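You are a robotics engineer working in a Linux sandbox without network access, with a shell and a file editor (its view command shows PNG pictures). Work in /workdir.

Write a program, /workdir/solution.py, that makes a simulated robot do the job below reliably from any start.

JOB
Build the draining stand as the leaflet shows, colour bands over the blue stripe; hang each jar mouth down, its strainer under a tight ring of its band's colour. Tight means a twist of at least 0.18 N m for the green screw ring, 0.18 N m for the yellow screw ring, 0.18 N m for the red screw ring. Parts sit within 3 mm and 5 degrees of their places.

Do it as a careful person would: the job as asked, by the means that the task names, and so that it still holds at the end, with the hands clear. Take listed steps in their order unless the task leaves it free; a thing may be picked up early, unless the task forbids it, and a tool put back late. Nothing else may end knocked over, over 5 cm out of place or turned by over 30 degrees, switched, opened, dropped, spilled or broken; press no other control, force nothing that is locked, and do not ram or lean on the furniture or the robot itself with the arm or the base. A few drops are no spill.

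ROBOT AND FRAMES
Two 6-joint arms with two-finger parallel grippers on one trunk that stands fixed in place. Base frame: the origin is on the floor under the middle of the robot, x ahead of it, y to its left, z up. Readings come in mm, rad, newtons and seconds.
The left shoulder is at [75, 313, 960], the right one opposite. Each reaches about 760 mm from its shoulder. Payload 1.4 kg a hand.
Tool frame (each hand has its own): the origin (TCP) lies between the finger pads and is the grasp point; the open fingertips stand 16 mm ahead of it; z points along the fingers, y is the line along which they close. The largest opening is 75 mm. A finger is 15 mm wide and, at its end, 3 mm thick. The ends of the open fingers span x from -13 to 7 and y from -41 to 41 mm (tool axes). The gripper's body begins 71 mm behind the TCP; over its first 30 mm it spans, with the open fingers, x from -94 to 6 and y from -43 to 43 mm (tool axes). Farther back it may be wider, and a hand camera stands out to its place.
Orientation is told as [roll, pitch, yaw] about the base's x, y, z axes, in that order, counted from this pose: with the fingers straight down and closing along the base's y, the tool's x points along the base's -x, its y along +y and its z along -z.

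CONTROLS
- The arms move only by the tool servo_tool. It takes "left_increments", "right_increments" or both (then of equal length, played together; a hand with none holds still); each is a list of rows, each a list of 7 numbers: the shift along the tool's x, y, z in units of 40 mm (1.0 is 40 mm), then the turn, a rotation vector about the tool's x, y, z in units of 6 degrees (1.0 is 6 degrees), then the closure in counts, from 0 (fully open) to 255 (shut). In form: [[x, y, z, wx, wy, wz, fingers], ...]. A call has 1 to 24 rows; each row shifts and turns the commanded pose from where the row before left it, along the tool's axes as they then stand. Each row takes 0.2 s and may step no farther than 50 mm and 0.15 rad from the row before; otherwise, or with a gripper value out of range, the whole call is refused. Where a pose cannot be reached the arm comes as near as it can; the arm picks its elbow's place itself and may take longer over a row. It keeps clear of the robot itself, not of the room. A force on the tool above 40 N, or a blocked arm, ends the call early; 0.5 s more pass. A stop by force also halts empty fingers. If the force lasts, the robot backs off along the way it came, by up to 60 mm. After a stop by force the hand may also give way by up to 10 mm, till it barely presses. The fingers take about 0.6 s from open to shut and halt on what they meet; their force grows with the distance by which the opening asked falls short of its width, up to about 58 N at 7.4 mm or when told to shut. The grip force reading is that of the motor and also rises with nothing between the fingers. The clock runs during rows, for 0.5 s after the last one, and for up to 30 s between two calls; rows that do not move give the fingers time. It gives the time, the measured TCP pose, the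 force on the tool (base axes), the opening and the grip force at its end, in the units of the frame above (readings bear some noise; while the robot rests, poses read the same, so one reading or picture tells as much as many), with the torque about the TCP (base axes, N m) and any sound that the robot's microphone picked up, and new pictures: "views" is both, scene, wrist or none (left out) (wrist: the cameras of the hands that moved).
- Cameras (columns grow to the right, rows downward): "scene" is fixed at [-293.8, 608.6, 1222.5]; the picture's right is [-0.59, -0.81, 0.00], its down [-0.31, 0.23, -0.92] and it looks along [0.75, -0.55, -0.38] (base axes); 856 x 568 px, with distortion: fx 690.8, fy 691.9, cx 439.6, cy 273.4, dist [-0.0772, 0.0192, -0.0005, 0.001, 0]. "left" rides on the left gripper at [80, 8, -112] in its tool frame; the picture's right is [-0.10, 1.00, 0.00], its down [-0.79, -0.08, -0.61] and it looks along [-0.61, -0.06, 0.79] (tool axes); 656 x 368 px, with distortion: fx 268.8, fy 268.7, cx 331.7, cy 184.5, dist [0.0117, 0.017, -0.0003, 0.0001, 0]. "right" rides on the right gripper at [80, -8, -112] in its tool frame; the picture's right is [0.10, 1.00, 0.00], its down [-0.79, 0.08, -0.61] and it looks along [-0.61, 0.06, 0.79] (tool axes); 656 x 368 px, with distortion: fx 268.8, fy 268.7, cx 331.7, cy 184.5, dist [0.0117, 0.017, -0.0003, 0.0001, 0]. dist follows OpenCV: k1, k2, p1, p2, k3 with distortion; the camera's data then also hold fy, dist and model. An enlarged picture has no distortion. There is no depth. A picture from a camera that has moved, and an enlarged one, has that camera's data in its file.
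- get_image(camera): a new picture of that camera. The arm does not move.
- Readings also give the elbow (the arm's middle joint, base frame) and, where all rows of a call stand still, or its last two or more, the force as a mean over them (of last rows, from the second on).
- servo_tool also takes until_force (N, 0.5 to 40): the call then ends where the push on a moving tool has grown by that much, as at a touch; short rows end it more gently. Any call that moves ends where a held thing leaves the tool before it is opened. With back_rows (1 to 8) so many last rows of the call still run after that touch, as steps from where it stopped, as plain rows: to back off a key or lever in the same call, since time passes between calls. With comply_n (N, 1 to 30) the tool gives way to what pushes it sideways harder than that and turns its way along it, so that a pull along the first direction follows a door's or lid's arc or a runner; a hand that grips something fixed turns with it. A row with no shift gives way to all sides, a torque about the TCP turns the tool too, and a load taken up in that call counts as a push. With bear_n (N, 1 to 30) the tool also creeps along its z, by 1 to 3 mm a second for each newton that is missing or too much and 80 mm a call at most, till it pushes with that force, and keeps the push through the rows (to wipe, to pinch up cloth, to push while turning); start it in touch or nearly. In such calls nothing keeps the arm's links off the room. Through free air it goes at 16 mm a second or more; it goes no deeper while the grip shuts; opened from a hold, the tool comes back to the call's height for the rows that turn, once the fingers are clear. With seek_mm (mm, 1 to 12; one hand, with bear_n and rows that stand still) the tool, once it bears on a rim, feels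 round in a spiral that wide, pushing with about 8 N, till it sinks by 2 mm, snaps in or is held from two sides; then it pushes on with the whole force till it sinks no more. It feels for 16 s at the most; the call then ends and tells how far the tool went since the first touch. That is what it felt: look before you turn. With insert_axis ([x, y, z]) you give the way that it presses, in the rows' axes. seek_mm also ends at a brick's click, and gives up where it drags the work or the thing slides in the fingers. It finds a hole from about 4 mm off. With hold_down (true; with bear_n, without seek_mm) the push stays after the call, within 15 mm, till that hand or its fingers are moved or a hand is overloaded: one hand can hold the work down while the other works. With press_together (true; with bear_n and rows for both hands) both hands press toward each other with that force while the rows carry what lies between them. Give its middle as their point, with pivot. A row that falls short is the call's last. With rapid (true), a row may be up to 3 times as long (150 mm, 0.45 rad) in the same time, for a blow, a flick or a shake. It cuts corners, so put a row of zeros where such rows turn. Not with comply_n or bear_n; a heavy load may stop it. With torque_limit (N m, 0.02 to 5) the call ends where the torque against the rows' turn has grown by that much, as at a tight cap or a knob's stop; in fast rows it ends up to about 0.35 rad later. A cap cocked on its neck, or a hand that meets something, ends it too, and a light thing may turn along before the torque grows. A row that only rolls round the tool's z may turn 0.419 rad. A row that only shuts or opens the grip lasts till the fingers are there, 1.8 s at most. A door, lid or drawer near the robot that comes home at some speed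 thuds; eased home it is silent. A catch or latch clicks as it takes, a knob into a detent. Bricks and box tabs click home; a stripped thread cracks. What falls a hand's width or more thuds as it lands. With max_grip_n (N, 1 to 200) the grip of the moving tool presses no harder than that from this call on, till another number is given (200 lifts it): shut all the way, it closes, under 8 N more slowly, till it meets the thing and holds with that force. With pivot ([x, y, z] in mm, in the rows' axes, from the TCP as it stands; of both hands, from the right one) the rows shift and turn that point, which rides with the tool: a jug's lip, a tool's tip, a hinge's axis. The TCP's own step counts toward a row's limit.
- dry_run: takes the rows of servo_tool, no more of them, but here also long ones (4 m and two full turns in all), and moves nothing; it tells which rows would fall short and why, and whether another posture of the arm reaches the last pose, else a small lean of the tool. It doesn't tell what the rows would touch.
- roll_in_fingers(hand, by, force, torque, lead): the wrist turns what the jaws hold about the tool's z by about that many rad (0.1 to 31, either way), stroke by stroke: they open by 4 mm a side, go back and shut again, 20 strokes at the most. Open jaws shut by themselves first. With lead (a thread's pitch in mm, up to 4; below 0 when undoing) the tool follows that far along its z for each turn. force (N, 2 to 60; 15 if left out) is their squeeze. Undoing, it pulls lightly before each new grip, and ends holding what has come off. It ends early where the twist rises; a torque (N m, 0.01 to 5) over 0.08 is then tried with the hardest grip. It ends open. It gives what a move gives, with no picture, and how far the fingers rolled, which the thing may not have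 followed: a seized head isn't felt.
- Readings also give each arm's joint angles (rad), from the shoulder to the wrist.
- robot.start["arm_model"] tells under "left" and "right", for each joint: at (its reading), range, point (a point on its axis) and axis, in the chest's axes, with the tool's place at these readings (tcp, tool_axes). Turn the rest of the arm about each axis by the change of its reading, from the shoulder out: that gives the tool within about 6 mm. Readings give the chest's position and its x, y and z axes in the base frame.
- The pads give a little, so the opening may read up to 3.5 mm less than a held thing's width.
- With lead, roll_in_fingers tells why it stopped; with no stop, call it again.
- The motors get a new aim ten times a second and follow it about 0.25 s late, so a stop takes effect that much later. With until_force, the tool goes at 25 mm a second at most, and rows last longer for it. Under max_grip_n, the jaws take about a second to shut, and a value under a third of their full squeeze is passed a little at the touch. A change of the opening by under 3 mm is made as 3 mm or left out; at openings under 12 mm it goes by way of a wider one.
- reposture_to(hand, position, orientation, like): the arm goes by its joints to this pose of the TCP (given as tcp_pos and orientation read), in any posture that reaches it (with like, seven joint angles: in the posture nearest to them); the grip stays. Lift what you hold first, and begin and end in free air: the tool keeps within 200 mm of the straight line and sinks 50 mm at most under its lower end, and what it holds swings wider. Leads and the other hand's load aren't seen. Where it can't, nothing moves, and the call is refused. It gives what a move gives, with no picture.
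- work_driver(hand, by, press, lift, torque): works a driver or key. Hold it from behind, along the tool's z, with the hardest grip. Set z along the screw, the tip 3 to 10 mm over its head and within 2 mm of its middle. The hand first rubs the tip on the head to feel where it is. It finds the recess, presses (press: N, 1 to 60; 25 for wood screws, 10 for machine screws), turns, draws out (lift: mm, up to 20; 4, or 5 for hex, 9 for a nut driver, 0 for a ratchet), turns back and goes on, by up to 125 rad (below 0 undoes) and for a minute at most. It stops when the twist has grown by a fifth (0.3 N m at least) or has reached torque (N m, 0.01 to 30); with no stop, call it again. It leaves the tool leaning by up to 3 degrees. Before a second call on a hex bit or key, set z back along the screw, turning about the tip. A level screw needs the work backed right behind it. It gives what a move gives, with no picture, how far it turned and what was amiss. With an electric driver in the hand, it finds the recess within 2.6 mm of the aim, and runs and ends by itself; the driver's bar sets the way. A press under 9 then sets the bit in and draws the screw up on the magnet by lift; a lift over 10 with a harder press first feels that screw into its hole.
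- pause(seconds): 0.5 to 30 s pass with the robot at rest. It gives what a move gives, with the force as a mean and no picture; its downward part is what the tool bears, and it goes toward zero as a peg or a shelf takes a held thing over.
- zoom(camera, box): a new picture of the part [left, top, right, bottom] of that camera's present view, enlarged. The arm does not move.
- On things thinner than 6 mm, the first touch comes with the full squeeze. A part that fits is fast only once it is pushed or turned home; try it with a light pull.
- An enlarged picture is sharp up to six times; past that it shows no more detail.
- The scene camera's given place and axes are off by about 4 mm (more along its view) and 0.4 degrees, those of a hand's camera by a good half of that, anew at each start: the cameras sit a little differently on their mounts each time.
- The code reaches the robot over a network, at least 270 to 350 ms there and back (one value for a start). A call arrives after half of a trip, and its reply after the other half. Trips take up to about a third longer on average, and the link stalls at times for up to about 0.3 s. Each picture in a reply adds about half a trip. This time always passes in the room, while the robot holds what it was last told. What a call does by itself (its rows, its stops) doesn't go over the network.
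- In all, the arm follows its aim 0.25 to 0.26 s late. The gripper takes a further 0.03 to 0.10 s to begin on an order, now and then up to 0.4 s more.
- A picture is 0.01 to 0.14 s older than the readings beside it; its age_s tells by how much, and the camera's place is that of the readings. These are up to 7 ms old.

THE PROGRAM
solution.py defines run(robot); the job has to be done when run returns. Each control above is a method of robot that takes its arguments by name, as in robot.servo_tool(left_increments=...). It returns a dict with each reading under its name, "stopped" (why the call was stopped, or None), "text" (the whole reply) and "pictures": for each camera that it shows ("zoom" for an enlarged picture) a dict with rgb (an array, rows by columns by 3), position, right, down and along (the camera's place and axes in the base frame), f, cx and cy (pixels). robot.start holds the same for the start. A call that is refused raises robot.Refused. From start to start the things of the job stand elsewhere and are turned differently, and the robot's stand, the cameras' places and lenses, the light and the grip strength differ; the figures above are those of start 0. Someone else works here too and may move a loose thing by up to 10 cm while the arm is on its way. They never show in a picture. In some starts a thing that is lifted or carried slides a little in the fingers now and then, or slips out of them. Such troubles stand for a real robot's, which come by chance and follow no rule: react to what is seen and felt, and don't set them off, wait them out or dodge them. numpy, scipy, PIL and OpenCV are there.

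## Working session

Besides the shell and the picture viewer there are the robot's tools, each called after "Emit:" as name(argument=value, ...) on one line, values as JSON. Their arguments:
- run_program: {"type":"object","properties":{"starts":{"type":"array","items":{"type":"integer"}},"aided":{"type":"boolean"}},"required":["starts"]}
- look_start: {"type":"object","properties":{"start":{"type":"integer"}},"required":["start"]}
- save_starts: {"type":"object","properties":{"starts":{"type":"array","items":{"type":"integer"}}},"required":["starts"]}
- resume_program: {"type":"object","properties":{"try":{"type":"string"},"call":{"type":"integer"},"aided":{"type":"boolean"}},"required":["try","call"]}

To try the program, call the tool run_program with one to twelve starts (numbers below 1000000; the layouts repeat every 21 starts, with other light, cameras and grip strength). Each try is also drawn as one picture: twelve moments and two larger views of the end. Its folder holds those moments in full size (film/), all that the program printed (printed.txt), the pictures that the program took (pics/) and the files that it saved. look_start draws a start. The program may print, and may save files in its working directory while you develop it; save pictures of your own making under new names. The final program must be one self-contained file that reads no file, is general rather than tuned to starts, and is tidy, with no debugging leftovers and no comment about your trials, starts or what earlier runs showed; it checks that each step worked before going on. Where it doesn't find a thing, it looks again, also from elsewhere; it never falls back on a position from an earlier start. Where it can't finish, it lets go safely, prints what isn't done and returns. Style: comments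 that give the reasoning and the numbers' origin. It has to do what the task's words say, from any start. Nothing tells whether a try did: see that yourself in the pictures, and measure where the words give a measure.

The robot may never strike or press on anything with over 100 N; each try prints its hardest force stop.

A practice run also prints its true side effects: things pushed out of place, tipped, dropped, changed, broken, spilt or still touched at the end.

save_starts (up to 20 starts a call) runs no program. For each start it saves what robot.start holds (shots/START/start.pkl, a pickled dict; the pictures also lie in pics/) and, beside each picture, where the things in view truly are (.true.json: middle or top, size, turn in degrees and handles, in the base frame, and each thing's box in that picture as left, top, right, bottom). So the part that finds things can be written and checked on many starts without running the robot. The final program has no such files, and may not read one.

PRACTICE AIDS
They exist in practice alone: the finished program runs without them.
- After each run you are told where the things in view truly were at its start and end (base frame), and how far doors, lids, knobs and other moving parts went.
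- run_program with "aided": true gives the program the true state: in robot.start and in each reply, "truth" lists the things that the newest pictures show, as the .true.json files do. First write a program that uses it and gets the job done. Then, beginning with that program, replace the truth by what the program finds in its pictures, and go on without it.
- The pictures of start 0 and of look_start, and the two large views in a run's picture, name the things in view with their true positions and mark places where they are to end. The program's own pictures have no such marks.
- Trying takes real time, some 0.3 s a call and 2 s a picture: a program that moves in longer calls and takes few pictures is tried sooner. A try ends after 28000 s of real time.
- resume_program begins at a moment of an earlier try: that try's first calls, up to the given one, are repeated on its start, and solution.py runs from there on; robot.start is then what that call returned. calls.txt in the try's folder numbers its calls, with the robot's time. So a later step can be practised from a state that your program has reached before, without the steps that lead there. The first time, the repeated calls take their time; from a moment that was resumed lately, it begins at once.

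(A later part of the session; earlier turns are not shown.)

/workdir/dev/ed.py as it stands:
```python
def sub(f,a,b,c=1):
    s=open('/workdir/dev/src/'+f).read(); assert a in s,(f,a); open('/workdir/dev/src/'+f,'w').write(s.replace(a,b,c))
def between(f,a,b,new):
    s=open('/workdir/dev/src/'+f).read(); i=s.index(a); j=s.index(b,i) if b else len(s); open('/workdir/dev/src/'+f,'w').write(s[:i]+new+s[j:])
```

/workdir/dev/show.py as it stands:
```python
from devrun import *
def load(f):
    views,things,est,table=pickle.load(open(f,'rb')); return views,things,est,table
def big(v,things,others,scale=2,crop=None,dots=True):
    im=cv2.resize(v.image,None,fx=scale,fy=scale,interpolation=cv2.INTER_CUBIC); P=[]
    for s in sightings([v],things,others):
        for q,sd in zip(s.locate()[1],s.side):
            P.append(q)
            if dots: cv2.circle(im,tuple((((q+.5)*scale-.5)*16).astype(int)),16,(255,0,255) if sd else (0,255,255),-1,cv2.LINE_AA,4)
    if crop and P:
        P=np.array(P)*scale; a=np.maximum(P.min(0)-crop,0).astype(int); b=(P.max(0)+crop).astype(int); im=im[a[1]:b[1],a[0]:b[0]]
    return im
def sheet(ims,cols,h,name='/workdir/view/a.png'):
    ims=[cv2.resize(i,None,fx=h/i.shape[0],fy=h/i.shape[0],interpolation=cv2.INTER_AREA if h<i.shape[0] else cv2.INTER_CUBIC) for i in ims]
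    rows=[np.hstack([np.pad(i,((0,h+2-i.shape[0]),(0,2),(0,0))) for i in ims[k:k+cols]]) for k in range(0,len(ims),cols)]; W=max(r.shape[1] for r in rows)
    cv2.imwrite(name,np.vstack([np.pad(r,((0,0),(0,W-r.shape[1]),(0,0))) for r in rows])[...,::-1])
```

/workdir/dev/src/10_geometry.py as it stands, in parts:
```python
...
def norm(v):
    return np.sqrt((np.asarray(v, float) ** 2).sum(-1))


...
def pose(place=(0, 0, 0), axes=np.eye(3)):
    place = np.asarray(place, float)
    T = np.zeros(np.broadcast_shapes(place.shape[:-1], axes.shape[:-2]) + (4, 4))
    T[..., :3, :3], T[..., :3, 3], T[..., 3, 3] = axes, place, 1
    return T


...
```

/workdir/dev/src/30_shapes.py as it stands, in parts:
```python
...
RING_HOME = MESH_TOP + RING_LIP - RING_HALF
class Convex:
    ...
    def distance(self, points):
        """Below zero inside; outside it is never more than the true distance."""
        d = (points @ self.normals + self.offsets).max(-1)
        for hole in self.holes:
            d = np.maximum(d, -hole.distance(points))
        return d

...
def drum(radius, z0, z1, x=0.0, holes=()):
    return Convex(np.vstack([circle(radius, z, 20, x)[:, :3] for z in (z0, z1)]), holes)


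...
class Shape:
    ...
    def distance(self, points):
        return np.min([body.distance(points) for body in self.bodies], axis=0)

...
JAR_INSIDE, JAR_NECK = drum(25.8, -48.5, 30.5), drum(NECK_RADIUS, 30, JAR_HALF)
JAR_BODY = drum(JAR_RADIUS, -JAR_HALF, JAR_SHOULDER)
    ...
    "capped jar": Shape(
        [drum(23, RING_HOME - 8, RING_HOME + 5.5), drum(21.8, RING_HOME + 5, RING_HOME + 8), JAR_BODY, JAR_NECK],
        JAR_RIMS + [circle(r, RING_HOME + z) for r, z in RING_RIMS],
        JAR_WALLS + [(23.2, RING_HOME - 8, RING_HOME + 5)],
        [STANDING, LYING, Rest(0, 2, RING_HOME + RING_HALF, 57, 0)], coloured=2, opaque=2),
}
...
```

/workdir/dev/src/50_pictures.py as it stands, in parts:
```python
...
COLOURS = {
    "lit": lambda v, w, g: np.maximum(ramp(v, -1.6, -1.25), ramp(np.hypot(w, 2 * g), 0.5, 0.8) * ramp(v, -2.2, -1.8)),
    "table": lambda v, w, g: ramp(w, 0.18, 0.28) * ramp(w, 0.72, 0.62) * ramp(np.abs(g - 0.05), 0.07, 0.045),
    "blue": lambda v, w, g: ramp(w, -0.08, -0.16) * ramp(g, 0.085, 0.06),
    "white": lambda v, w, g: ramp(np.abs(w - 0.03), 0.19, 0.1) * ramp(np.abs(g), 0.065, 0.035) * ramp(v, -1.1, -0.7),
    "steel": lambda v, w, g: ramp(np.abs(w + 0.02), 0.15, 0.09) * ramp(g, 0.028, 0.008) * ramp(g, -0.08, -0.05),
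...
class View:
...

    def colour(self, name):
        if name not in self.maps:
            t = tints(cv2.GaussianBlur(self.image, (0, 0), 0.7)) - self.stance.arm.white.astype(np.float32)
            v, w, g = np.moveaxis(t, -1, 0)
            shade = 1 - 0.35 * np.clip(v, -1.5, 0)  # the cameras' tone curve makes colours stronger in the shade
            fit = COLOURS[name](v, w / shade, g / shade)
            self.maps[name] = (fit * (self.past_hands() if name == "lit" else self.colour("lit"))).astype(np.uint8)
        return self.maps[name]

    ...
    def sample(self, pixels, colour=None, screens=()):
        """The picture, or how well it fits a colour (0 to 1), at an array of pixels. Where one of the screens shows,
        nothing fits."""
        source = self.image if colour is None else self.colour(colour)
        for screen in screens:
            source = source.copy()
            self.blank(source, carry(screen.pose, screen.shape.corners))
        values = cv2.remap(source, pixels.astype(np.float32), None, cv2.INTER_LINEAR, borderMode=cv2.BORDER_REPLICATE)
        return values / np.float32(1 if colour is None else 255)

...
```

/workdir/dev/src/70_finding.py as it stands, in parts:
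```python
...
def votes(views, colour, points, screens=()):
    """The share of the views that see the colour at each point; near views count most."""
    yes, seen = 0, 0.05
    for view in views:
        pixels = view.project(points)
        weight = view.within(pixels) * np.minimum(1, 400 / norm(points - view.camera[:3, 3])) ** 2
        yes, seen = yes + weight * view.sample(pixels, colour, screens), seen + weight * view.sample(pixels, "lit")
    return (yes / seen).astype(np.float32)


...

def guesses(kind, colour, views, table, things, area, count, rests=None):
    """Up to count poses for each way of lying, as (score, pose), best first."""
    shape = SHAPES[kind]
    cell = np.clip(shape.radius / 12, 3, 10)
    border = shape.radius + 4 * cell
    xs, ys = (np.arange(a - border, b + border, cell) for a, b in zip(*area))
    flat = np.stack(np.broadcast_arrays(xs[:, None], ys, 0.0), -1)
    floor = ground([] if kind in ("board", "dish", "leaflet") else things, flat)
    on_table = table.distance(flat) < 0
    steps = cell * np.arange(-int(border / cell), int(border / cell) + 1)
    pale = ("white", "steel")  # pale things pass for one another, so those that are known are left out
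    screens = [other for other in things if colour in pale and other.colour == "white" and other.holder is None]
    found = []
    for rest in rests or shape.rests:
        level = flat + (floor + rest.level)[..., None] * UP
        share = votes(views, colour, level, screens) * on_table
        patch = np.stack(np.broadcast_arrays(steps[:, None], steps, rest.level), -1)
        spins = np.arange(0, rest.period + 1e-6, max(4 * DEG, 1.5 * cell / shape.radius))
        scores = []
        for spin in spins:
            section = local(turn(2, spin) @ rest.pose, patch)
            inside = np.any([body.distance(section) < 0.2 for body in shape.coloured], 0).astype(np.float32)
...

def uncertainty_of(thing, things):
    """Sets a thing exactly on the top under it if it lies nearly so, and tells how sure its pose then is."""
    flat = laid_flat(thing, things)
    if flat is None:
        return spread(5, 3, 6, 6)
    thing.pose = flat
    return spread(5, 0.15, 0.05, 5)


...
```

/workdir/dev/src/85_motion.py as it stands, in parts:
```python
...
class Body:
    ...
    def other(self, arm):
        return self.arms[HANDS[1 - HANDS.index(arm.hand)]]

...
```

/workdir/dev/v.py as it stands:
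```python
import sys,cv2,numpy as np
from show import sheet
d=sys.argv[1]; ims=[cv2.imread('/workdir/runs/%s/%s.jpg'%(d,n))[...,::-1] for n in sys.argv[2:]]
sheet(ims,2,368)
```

```bash
cd /workdir/runs; for s in 1 2 3 4 5 7; do echo == $s; awk '/>> put leg/{exit} {print}' 019_start$s/say.txt | grep -E "stock|seek|hunt" | sed 's/np.float64//g' | cut -c1-620; done; awk '/^\[(61[4-9]|62[0-8]) /' 019_start7/say.txt | cut -c1-200; grep -E "^(62[0-9]) " 019_start7/trace.txt | cut -c1-170
```

```text
== 1
[20 57s] stock [('dish', 'whi', [397, 36, 735]), ('bar', 'woo', [402, 435, 765]), ('ring', 'gre', [259, 250, 753]), ('ring', 'yel', [304, 323, 753]), ('ring', 'red', [394, 325, 753]), ('leg', 'woo', [495, 266, 786]), ('leg', 'woo', [494, 326, 786]), ('jar', 'jad', [441, -378, 796]), ('jar', 'jad', [513, -203, 796]), ('jar', 'jad', [586, -362, 786]), ('stra', 'ste', [296, -338, 752]), ('stra', 'ste', [297, 95, 742]), ('stra', 'ste', [261, -60, 742])] {'green': -74.0, 'yellow': 0.0, 'red': 74.0}
== 2
[20 59s] stock [('dish', 'whi', [440, 146, 735]), ('bar', 'woo', [406, 536, 765]), ('ring', 'gre', [261, 272, 743]), ('ring', 'yel', [307, 425, 753]), ('ring', 'red', [398, 426, 753]), ('leg', 'woo', [498, 366, 785]), ('leg', 'woo', [498, 427, 785]), ('jar', 'jad', [312, 6, 786]), ('jar', 'jad', [351, -87, 796]), ('jar', 'jad', [353, -220, 796]), ('stra', 'ste', [341, -355, 742]), ('stra', 'ste', [616, -334, 742])] {'green': -74.0, 'yellow': 0.0, 'red': 74.0}
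[26 101s] seek strainer 0.52 [ 616. -334.  754.] [(0.4, array([ 621., -333.,  743.]))]
== 3
[20 57s] stock [('dish', 'whi', [502, 39, 735]), ('bar', 'woo', [460, 462, 765]), ('ring', 'gre', [381, 10, 743]), ('ring', 'yel', [362, 350, 753]), ('ring', 'red', [453, 352, 753]), ('leg', 'woo', [554, 294, 786]), ('leg', 'woo', [553, 354, 785]), ('jar', 'jad', [419, -179, 796]), ('jar', 'jad', [551, -446, 786]), ('stra', 'ste', [317, -133, 752]), ('stra', 'ste', [563, -333, 752])] {'green': -74.0, 'yellow': 0.0, 'red': 74.0}
[26 98s] seek jar 0.50 [ 552. -446.  786.] [(0.41, array([ 549., -444.,  778.]))]
[32 116s] seek strainer 0.63 [ 317. -133.  763.] [(0.87, array([ 317., -132.,  753.]))]
== 4
[20 58s] stock [('dish', 'whi', [408, 145, 735]), ('bar', 'woo', [410, 532, 765]), ('ring', 'gre', [539, 308, 750]), ('ring', 'yel', [309, 422, 753]), ('ring', 'red', [400, 422, 753]), ('leg', 'woo', [500, 362, 786]), ('leg', 'woo', [500, 422, 785]), ('jar', 'jad', [553, 214, 786]), ('jar', 'jad', [291, -131, 796]), ('jar', 'jad', [393, -88, 796]), ('stra', 'ste', [273, -57, 752]), ('stra', 'ste', [437, -373, 742]), ('stra', 'ste', [297, -228, 752])] {'green': -74.0, 'yellow': 0.0, 'red': 74.0}
== 5
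[20 57s] stock [('dish', 'whi', [404, 94, 735]), ('bar', 'woo', [402, 502, 765]), ('ring', 'gre', [307, 323, 753]), ('ring', 'yel', [301, 392, 753]), ('ring', 'red', [392, 392, 753]), ('leg', 'woo', [492, 331, 785]), ('leg', 'woo', [492, 391, 785]), ('jar', 'jad', [422, -347, 796]), ('jar', 'jad', [276, -21, 763]), ('jar', 'jad', [506, -38, 763]), ('stra', 'ste', [664, -280, 742]), ('stra', 'ste', [588, -203, 742]), ('stra', 'ste', [477, -247, 752])] {'green': -74.0, 'yellow': 0.0, 'red': 74.0}
== 7
[20 58s] stock [('dish', 'whi', [494, 73, 735]), ('bar', 'woo', [460, 507, 765]), ('ring', 'gre', [381, 263, 743]), ('ring', 'yel', [358, 399, 753]), ('ring', 'red', [449, 397, 753]), ('leg', 'woo', [547, 334, 785]), ('leg', 'woo', [548, 394, 785]), ('jar', 'jad', [614, 45, 786]), ('jar', 'jad', [498, -174, 796]), ('jar', 'jad', [650, -202, 763]), ('stra', 'ste', [314, -226, 752]), ('stra', 'ste', [371, -3, 742])] {'green': -74.0, 'yellow': 0.0, 'red': 74.0}
[26 101s] seek strainer 0.59 [371.  -3. 753.] [(0.4, array([363.,  -2., 745.]))]
[614 1002s] recognise strainer [363.  -2. 745.] merit 0.70 [ 6.1 -0.7 -4.   0.   1.5 -1. ]
[617 1004s] measure r:stra 65 31% (0.2 0.5 c0) l:stra 82 16% (0.1 -0.2 c0)  wob [ 0.6  0.2 -0.1  0.  -0.   0. ] [-0.6 -0.2  0.1 -0.   0.  -0.1]
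[628 1021s] XX pick Lost("the strainer isn't where it was")
[628 1021s] >> recover the strainer isn't where it was
620 1010s servo_tool r rows 5 sum [-10.6  -6.5  38.2   0.   -0.1   0.2] grip 71 -> p [365.5, 5.4, 771.5] w 54.5 f [0.2, -0.8, 0.1] t [-0.03, 0.01, 0.01] 
621 1012s servo_tool r rows 2 sum [ 0.2 -0.8 -0.7  0.1  0.   0. ] grip 71 -> p [365.8, 5.4, 770.6] w 54.5 f [-0.7, -1.0, -0.3] t [-0.01, -0.02, 0.02] 
622 1013s servo_tool r rows 2 sum [ 0.1 -0.5 -0.4  0.1 -0.   0. ] grip 71 -> p [366.5, 6.5, 770.8] w 54.5 f [-0.6, -1.1, 0.1] t [0.01, -0.02, 0.02] 
623 1014s servo_tool r rows 2 sum [-1.8 -0.1  5.7 -0.1 -0.1  0. ] grip 71 -> p [365.9, 6.4, 765.1] w 54.5 f [-0.4, 0.1, 0.5] t [-0.02, 0.0, -0.01] 
624 1016s servo_tool r rows 2 sum [ 0.1  0.  -0.5  0.   0.  -0. ] grip 71 -> p [365.9, 6.4, 765.1] w 54.5 f [-0.4, -0.2, 0.8] t [-0.05, -0.03, 0.03] 
625 1017s servo_tool r rows 2 sum [-0.2  0.7  0.3 -0.1 -0.  -0. ] grip 71 -> p [365.4, 5.8, 764.4] w 54.5 f [0.9, 0.0, 0.0] t [0.0, 0.01, 0.01] 
626 1018s servo_tool r rows 2 sum [ 0.4 -0.9 -0.7  0.1  0.   0. ] grip 71 -> p [365.6, 5.5, 764.4] w 54.5 f [-0.4, -0.5, 0.6] t [-0.02, 0.03, -0.02] 
627 1019s servo_tool r rows 2 sum [ 0.1 -0.7 -0.4  0.1  0.   0. ] grip 71 -> p [366.2, 6.9, 763.9] w 54.5 f [-1.7, -1.1, 0.6] t [0.04, -0.01, -0.02] 
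628 1021s servo_tool r rows 1 sum [0. 0. 0. 0. 0. 0.] grip 255 -> p [365.9, 7.1, 764.0] w 0.0 f [-1.27, -1.89, 0.14] t [0.02, 0.01, 0.01] 
```

```bash
cd /workdir/dev; ls ../runs/019_start7/ | grep -E "^s0.*jpg|r0614|m061.*jpg" | tr '\n' ' '; python v.py 019_start7 s0026str0 s0026str1 r0614strr r0614strl s0668str0 s0668str1
```

```text
m0617l.jpg m0617r.jpg r0614str.pkl r0614strl.jpg r0614strr.jpg s0026str0.jpg s0026str1.jpg s0646str0.jpg s0646str1.jpg s0668str0.jpg s0668str1.jpg s0680str0.jpg s0680str1.jpg s0692str0.jpg s0692str1.jpg s0698str0.jpg s0698str1.jpg 
```

View /workdir/view/a.png

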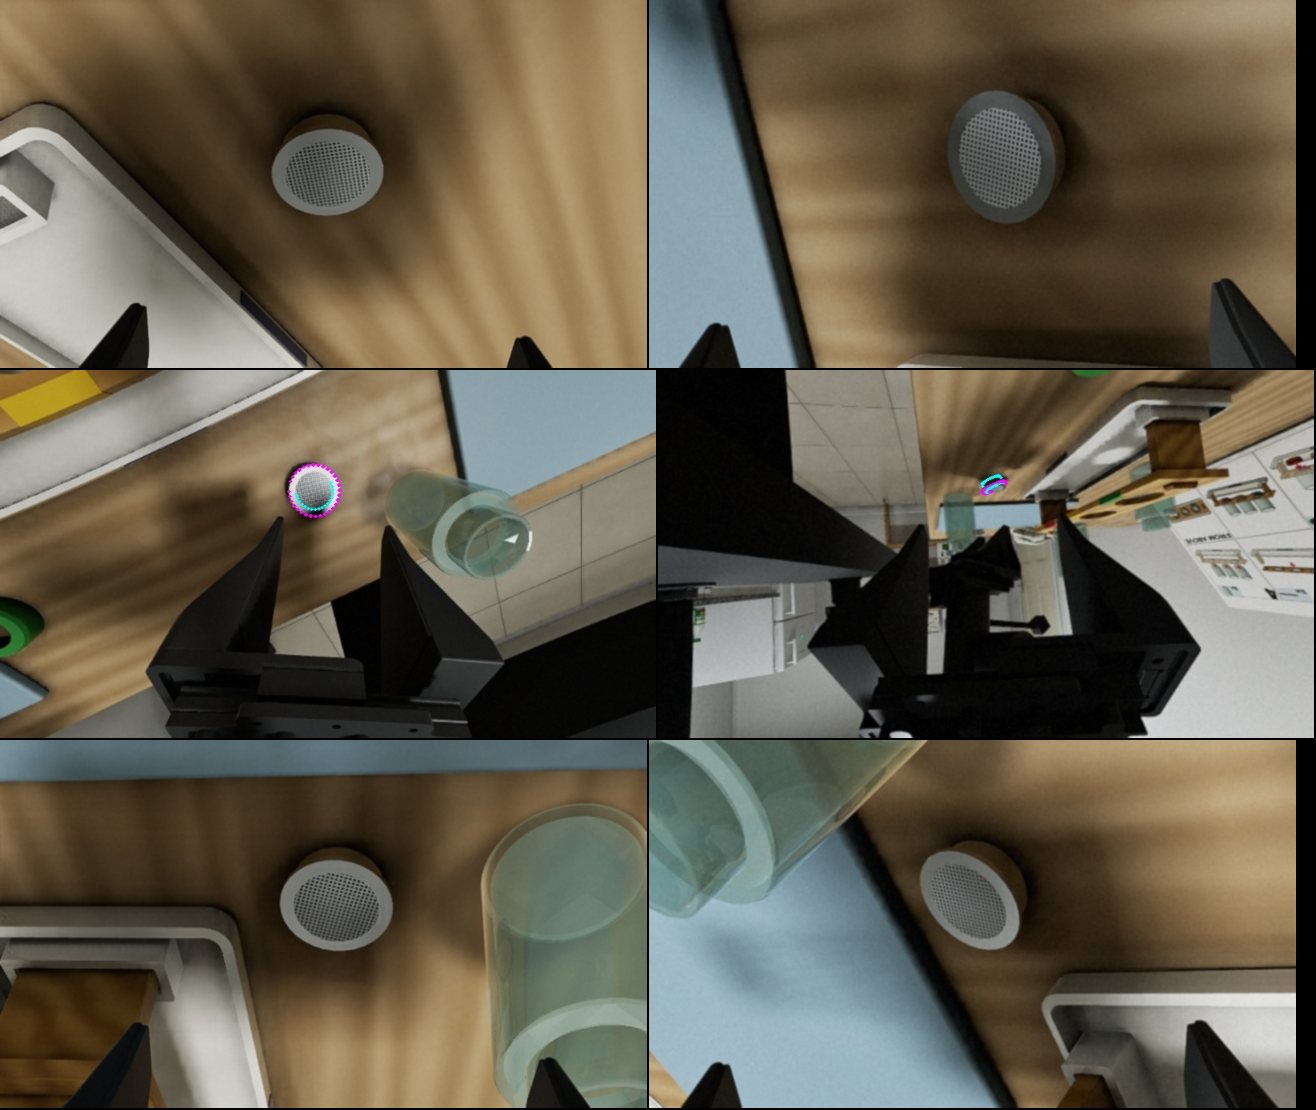

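```bash
cd /workdir/runs/019_start5; awk '/^\[(6[4-9][0-9]|[7-9][0-9][0-9]|10[0-9][0-9]) /' say.txt | grep -vE "measure|off|saved" | cut -c1-140 | head -70; tail -12 say.txt | cut -c1-160; ls m09[5-9]*jpg m488*jpg
```

```text
[644 1129s] seek capped jar 0.23 [490. 120. 760.] [(0.15, array([464.,  94., 763.]))]
[650 1144s] seek capped jar 0.22 [391. -30. 766.] []
[656 1158s] >> hang_jar green
[656 1158s] >> cap_jar green
[656 1158s] >> put jar 
[656 1158s] >> pick left jar jar
[656 1158s] pick left jar 56.0 0.7442306795040495 47.99725445555765
[661 1174s] recognise jar [276. -21. 763.] merit 0.83 [-0.5  0.2 -0.  -0.  -0.   0.1]
[673 1190s] recognise jar held merit 0.77 [-1.4 -0.4 -3.3 -0.5 -6.8 -1. ]
[677 1198s] recognise jar held merit 0.68 [ 0.9 -0.1  2.  -0.1  4.8  0.1]
[692 1216s] short -0.1758685792152619
[698 1223s] recognise jar [260. -30. 786.] merit 0.69 [ 1.6 -3.7 -0.3 -0.  -0.  -0.3]
[700 1225s] placed [-1.4  3.4  0.   0.  -0.   0.4]
[700 1225s] >> put strainer 
[700 1225s] >> pick right strainer strainer
[700 1225s] pick right strainer 38 0.5701772414063709 17.999403096913525
[705 1239s] recognise strainer [ 588. -203.  742.] merit 0.94 [-0.5  1.5  0.  -0.  -0.   0.1]
[720 1258s] recognise strainer held merit 0.81 [-0.   1.  -2.2  0.3 -0.3  0.1]
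[726 1270s] recognise strainer held merit 0.71 [ 0.   0.   0.1 -0.   0.2  0. ]
[726 1270s] recognise jar [261. -33. 786.] merit 0.69 [-1.2 -0.9  0.1 -0.  -0.   0.1]
[749 1296s] short 6.586735129366616
[767 1314s] short 7.986915365873983
[790 1338s] short 6.058827889859117
[810 1357s] short 1.749013074524214
[817 1365s] recognise strainer [256. -36. 833.] merit 0.63 [ 3.1  6.2 -0.2  0.6  0.9  0.3]
[820 1367s] placed [-2.6 -6.8  0.6  0.1 -0.7 -0.3]
[820 1367s] XX cap_jar Mishap("the strainer doesn't sit in its place")
[820 1367s] >> recover the strainer doesn't sit in its place
[823 1372s] >> hang_jar green
[823 1372s] >> cap_jar green
[823 1372s] >> put strainer 
[823 1372s] >> pick right strainer strainer
[823 1372s] pick right strainer 38 0.5330397638742354 0.579584847250301
[830 1390s] recognise strainer [258. -29. 832.] merit 0.59 [-0.6 -0.6  0.5  0.5 -0.6 -0.3]
[846 1411s] recognise strainer held merit 0.55 [ 1.5 -0.3 -3.  -0.3  0.4 -0.1]
[853 1428s] recognise strainer held merit 0.50 [-0.6  0.   0.6  0.  -0.8 -0.1]
[853 1428s] recognise jar [256. -36. 786.] merit 0.24 [ 1.8  0.9  0.6 -0.   0.  -0. ]
[853 1428s] XX put Lost("the jar isn't where it was")
[853 1428s] >> recover the jar isn't where it was
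[856 1433s] >> find_again jar
[856 1433s] >> hunt jar jade 
[869 1460s] seek jar 0.25 [277. -99. 796.] [(0.35, array([263., -73., 791.]))]
[876 1477s] seek jar 0.24 [ 288. -144.  778.] [(0.16, array([ 291., -170.,  796.]))]
[882 1492s] seek jar 0.24 [262. -38. 786.] [(0.16, array([284., -11., 763.]))]
[894 1515s] seek jar 0.30 [546.  84. 763.] [(0.34, array([570.,  93., 763.]))]
[900 1530s] seek jar 0.20 [351. -22. 786.] [(0.13, array([327., -25., 786.]))]
[912 1560s] seek jar 0.38 [285. -88. 763.] [(0.13, array([ 285., -110.,  796.]))]
[918 1574s] seek jar 0.28 [349. -92. 786.] [(0.21, array([339., -71., 763.]))]
[924 1589s] seek jar 0.22 [ 365. -371.  801.] [(0.33, array([ 333., -341.,  807.]))]
[937 1620s] seek jar 0.25 [523.  95. 765.] [(0.16, array([554.,  93., 786.]))]
[949 1643s] seek jar 0.35 [572.  89. 763.] [(0.43, array([581.,  95., 763.]))]
[949 1643s] >> hang_jar green
[949 1643s] >> cap_jar green
[949 1643s] >> put jar 
[949 1643s] >> stow right
[949 1643s] >> put strainer 
[954 1662s] recognise strainer held merit 0.28 [-1.7 -0.  -1.1 -0.1 -1.7 -0.1]
[957 1667s] XX put Mishap('the right hand has met something')
[957 1667s] >> recover the right hand has met something
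[960 1671s] >> hang_jar green
[960 1671s] >> cap_jar green
[960 1671s] >> put jar 
[960 1671s] >> stow right
[960 1671s] >> put strainer 
[963 1676s] recognise strainer held merit 0.31 [-0.2  0.  -1.  -0.  -0.8 -0. ]
[981 1698s] short 12.164879792169927
[998 1716s] short 12.52057755080375
[1015 1736s] short 12.507616761174631
[1032 1754s] short 13.001490675057426
[1048 1772s] short 13.062324378466883
[4862 6252s] measure r:stra 70 70% (0.0 0.1 c0)  wob [0. 0. 0. 0. 0. 0.]
[4862 6252s] off [  0.4  -0.4 -18.1  -0.2  -0.1  -0.2]
[4872 6264s] short 3.165355029138823
[4876 6268s] measure r:stra 70 69% (0.0 -0.0 c0)  wob [0. 0. 0. 0. 0. 0.]
[4876 6268s] off [  3.2   0.2 -12.9   0.6  -0.3  -0.3]
[4879 6271s] measure r:stra 70 84% (0.0 0.4 c0)  wob [0. 0. 0. 0. 0. 0.]
[4879 6271s] off [  0.2  -0.5 -15.1   0.2  -0.1  -0.3]
[4889 6282s] short 2.996258002749414
[4895 6289s] recognise strainer [ 395. -240.  752.] merit 0.95 [-0.8  0.6  0.2 -0.   0.  -0.1]
[4897 6291s] measure r:stra 95 68% (0.1 -3.5 c2)  wob [ 0.  -0.  -0.1 -0.  -0.   0. ]
[4897 6291s] placed [ 0.8 -1.1 -0.  -0.  -0.   0. ]
[4900 6299s] END ["the green jar (the strainer doesn't go in)", "the yellow jar (the strainer doesn't go in)", "the red jar (the strainer doesn't go in)"] cpu 3
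m0956r.jpg
m0965r.jpg
m0972r.jpg
m0985r.jpg
m0989r.jpgls: cannot access 'm488*jpg': No such file or directory
```

```bash
cd /workdir/dev; python v.py 019_start5 r0853jarl r0853jarr m0972r m0985r r0817strl r0817strr
```

```text
(no output)
```

View /workdir/view/a.png

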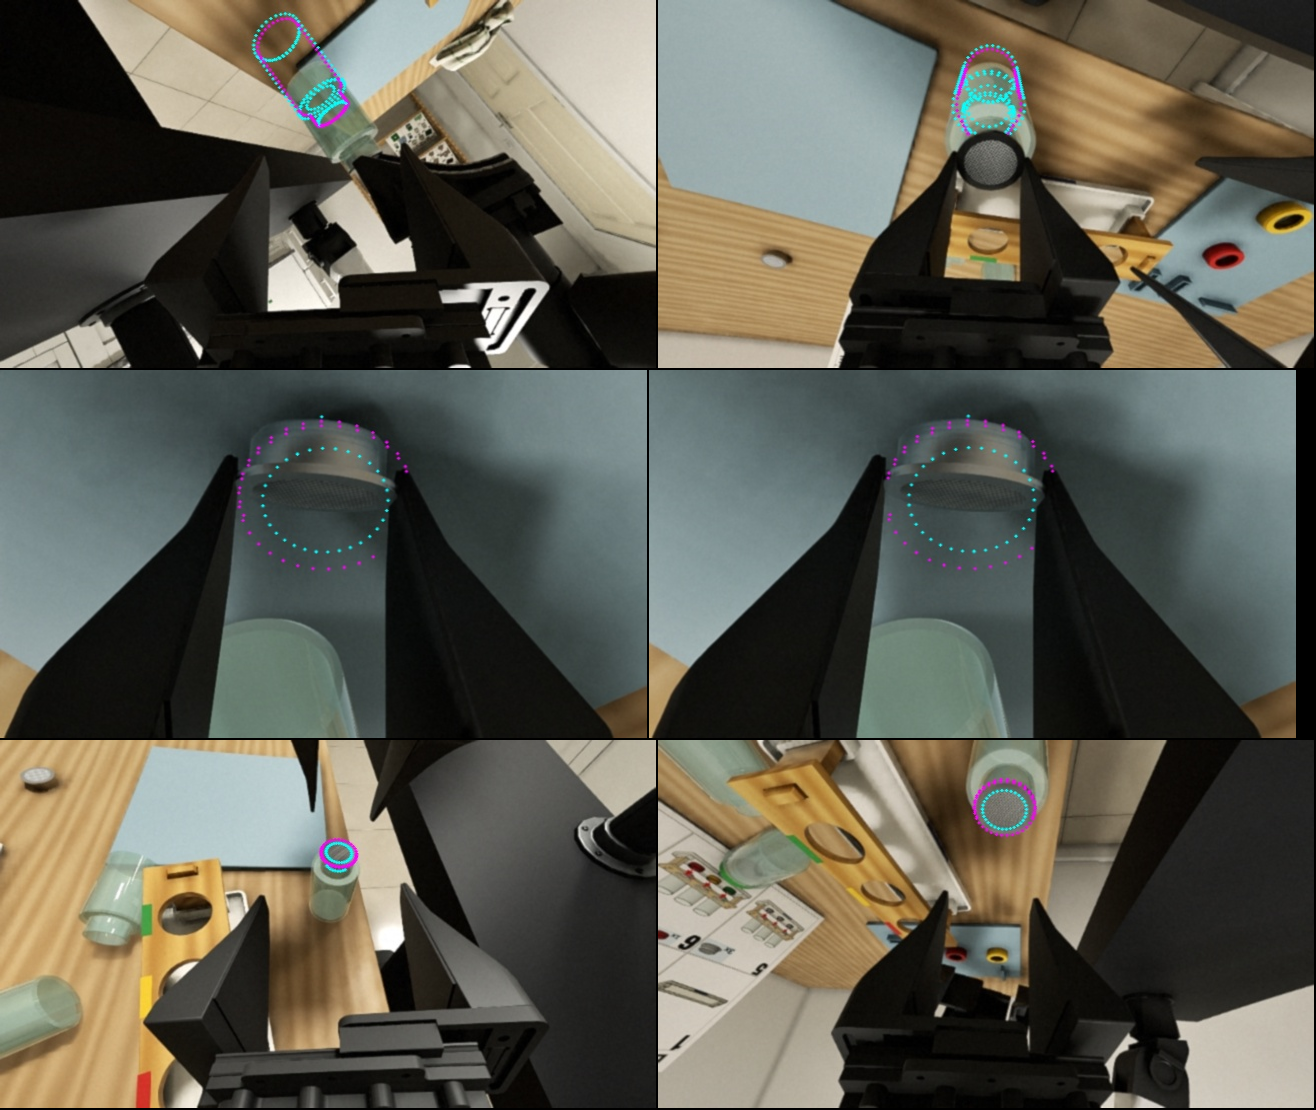

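```bash
cd /workdir/dev; cp -r src src_bak2; cat > e1.py <<'E'
from ed import *
# capped jar shows two colours
sub('30_shapes.py','''drum(21.8, RING_HOME + 5, RING_HOME + 8), JAR_BODY, JAR_NECK],''','''drum(21.8, RING_HOME + 5, RING_HOME + 8), JAR_INSIDE, JAR_NECK, JAR_BODY],''')
sub('30_shapes.py','57, 0)], coloured=2, opaque=2),','57, 0)], coloured=4, opaque=2),')
sub('50_pictures.py','''    def colour(self, name):
        if name not in self.maps:''','''    def colour(self, name):
        """How well each pixel fits a colour, or any of several, as in "green jade"."""
        if name not in self.maps:''')
sub('50_pictures.py','fit = COLOURS[name](v, w / shade, g / shade)','fit = np.max([COLOURS[one](v, w / shade, g / shade) for one in name.split()], 0)')
sub('50_pictures.py','''Where one of the screens shows,
        nothing fits."""''','''Where one of the screens shows,
        no colour fits."""''')
# known things explain their colour away
sub('70_finding.py','''    """The share of the views that see the colour at each point; near views count most."""''','''    """The share of the views that see the colour at each point. Near views count most, and none counts where it shows
    one of the screens."""''')
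sub('70_finding.py','''        yes, seen = yes + weight * view.sample(pixels, colour, screens), seen + weight * view.sample(pixels, "lit")''','''        yes = yes + weight * view.sample(pixels, colour, screens)
        seen = seen + weight * view.sample(pixels, "lit", screens)''')
between('70_finding.py','    pale = ("white", "steel")','    found = []','''    screens = lookalikes(colour, things)
''')
sub('70_finding.py','def guesses(','''def lookalikes(colour, things):
    """Those of the things on the table that could be mistaken for one of this colour."""
    colours = set(colour.replace("steel", "steel white").split())
    return [thing for thing in things if thing.colour and not thing.holder and colours & set(thing.colour.split())]


def guesses(''')
between('70_finding.py','''    found = []
    for merit, thing in sorted(fits''','''

def uncertainty_of''','''    found, taken = [], lookalikes(colour, things)
    for merit, thing in sorted(fits, key=lambda fit: -fit[0]):
        if all(other.distance(thing.pose[:3, 3]) > 0 and norm(other.pose[:3, 3] - thing.pose[:3, 3]) > 28 for other in taken):
            found.append((merit, thing))
            taken.append(thing)
    return found[:count]
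''')
E
python e1.py; cat t_first.py; cat off.py
```

```text
from off import *
import lib
lib.FOUND=lib.SURE=.2
def report(s,est,tr,t0):
    # compare in the frame that fits the truth best
    A=[];B=[]
    for th in est.things:
        if th.kind in('dish','bar','board','ring'):
            t=min((t for t in tr if t['kind']==th.kind),key=lambda t:norm(th.pose[:3,3]-t['centre'])); A.append(th.pose[:2,3]); B.append(t['centre'][:2])
    A,B=np.array(A)@[1,1j],np.array(B)@[1,1j]; r=((B-B.mean())*np.conj(A-A.mean())).sum(); r/=abs(r); d=B.mean()-r*A.mean(); G=pose([d.real,d.imag,0])@turn(2,np.angle(r))
    o='';last=0
    for th in est.things:
        v=versus(Thing(th.kind,G@th.pose),tr); o+=(' '+th.kind[:4]+' ' if th.kind!=last else ',')+'%.0f'%(100*getattr(th,'merit',0))+('' if v[0]<2.5 and v[1]<3 else '[%.0f %.0f%s]'%v); last=th.kind
    print(s,'%.0fs'%(time.time()-t0),'g %.0f %.1f'%(abs(B.mean()-A.mean()),np.angle(r)/DEG),o,flush=True)
if __name__=='__main__':
  for s in map(int,sys.argv[1:]):
    arms,views,tr=load(s); t0=time.time(); est,table=first_estimate(arms,views); report(s,est,tr,t0); pickle.dump((est,table,tr),open(f"est/{s}.pkl","wb"))
"""offline helpers on survey logs"""
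from lib import *
import pickle,time,sys,glob
from sheet import sheet
KINDS={'drip dish':'dish','holed bar':'bar','stand leg':'leg','sprouting jar':'jar','mesh strainer':'strainer','draining stand parts board':'board','draining stand leaflet':'leaflet','napkin':'napkin'}
def load(s):
    L=pickle.load(open(sorted(glob.glob(f'/workdir/survey/*_start{s}.pkl'))[-1],'rb')); st=L[0]
    arms={h:Arm(h,st) for h in HANDS}; views=[]
    for h in HANDS: arms[h].white=white_of([r['pictures'][h] for r in L])
    for r in L:
        for h in HANDS:
            a=arms[h]; a.angles=read_angles(r,h); a.aim=r['cmd'][h] if 'cmd' in r else a.angles
        S={h:Stance(arms[h]) for h in HANDS}
        views+=[View(r['pictures'][h],h,S) for h in HANDS]
    truth={}
    for r in L:
        for t in r['truth']: truth[(t['name'],tuple(np.round(np.array(t['centre'])/8)))]=t
    tr=[]
    for t in truth.values():
        k='ring' if 'ring' in t['name'] else KINDS[t['name']]
        if not any(k==x['kind'] and norm(np.array(t['centre'])-x['centre'])<10 for x in tr): tr.append(dict(t,kind=k))
    return arms,views,tr
def overlay(v,things,others=None,scale=1):
    im=cv2.resize(v.image,None,fx=scale,fy=scale,interpolation=cv2.INTER_CUBIC)
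    for s in sightings([v],things,things if others is None else others):
        for q,sd in zip(s.locate()[1],s.side): cv2.circle(im,tuple((((q+.5)*scale-.5)*16).astype(int)),14,(255,0,255) if sd else (0,255,255),-1,cv2.LINE_AA,4)
    return im
def true_thing(t):
    k=t['kind']; c=np.array(t['centre'],float)
    if k in('dish','board','leaflet','napkin'): c[2]=TABLE
    if k=='leg': c[2]=785.5
    if k=='strainer' and not t['tilt']: c[2]+=.5
    T=pose(c)@turn(2,t.get('yaw',0)*DEG)@turn(0,t.get('tilt',0)*DEG)
    return Thing(k,T,{'board':'blue','dish':'white','bar':'wood','leg':'wood','jar':'jade','strainer':'steel','leaflet':'white','napkin':'white'}.get(k) or t['name'].split()[0])
def truth_cal(s):
    arms,views,tr=load(s); est=Estimate(arms)
    for t in tr:
        if t['kind'] in SHAPES and t['kind']!='napkin' and not t['tilt']: est.add(true_thing(t),spread(.4,.3,.02,.4))
    est.adjust(views,est.all('board'),[(r,True) for r in(40,30,24,18,12,8,5,4)])
    est.covariance[:48,:48]=Estimate(arms).covariance; est.covariance[:48,48:]=0; est.covariance[48:,:48]=0
    seen=est.adjust(views,[t for t in est.things if t.kind not in('jar','strainer')],[(r,False) for r in(5,4,3,2,2,2)])
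    return est,views,tr,seen
def calibrated(s):
    arms,views,tr=load(s); e,w=pickle.load(open('/workdir/dev/truecal.pkl','rb'))[s]
    for h in HANDS: arms[h].errors=e[h]
    for v,x in zip(views,w): v.stance.wobble=x; v.stance.update()
    return arms,views,tr
def versus(th,tr):
    k={'cloth':'napkin'}.get(th.kind,th.kind); c=[t for t in tr if t['kind']==k]
    if not c: return 0,0,'?'
    t=min(c,key=lambda t:norm(th.pose[:3,3]-t['centre'])); T=true_thing(t).pose if k!='napkin' else pose(t['centre'])
    d=norm(th.pose[:3,3]-T[:3,3]); tilt=np.arccos(np.clip(th.pose[2,2],-1,1))/DEG
    a=abs(tilt-t.get('tilt',0)) if th.shape.round else abs((np.arctan2(th.pose[1,0],th.pose[0,0])/DEG-t.get('yaw',0)+90)%180-90)+tilt
    return d,a,'T%d'%t['tilt'] if t.get('tilt') else ''
```

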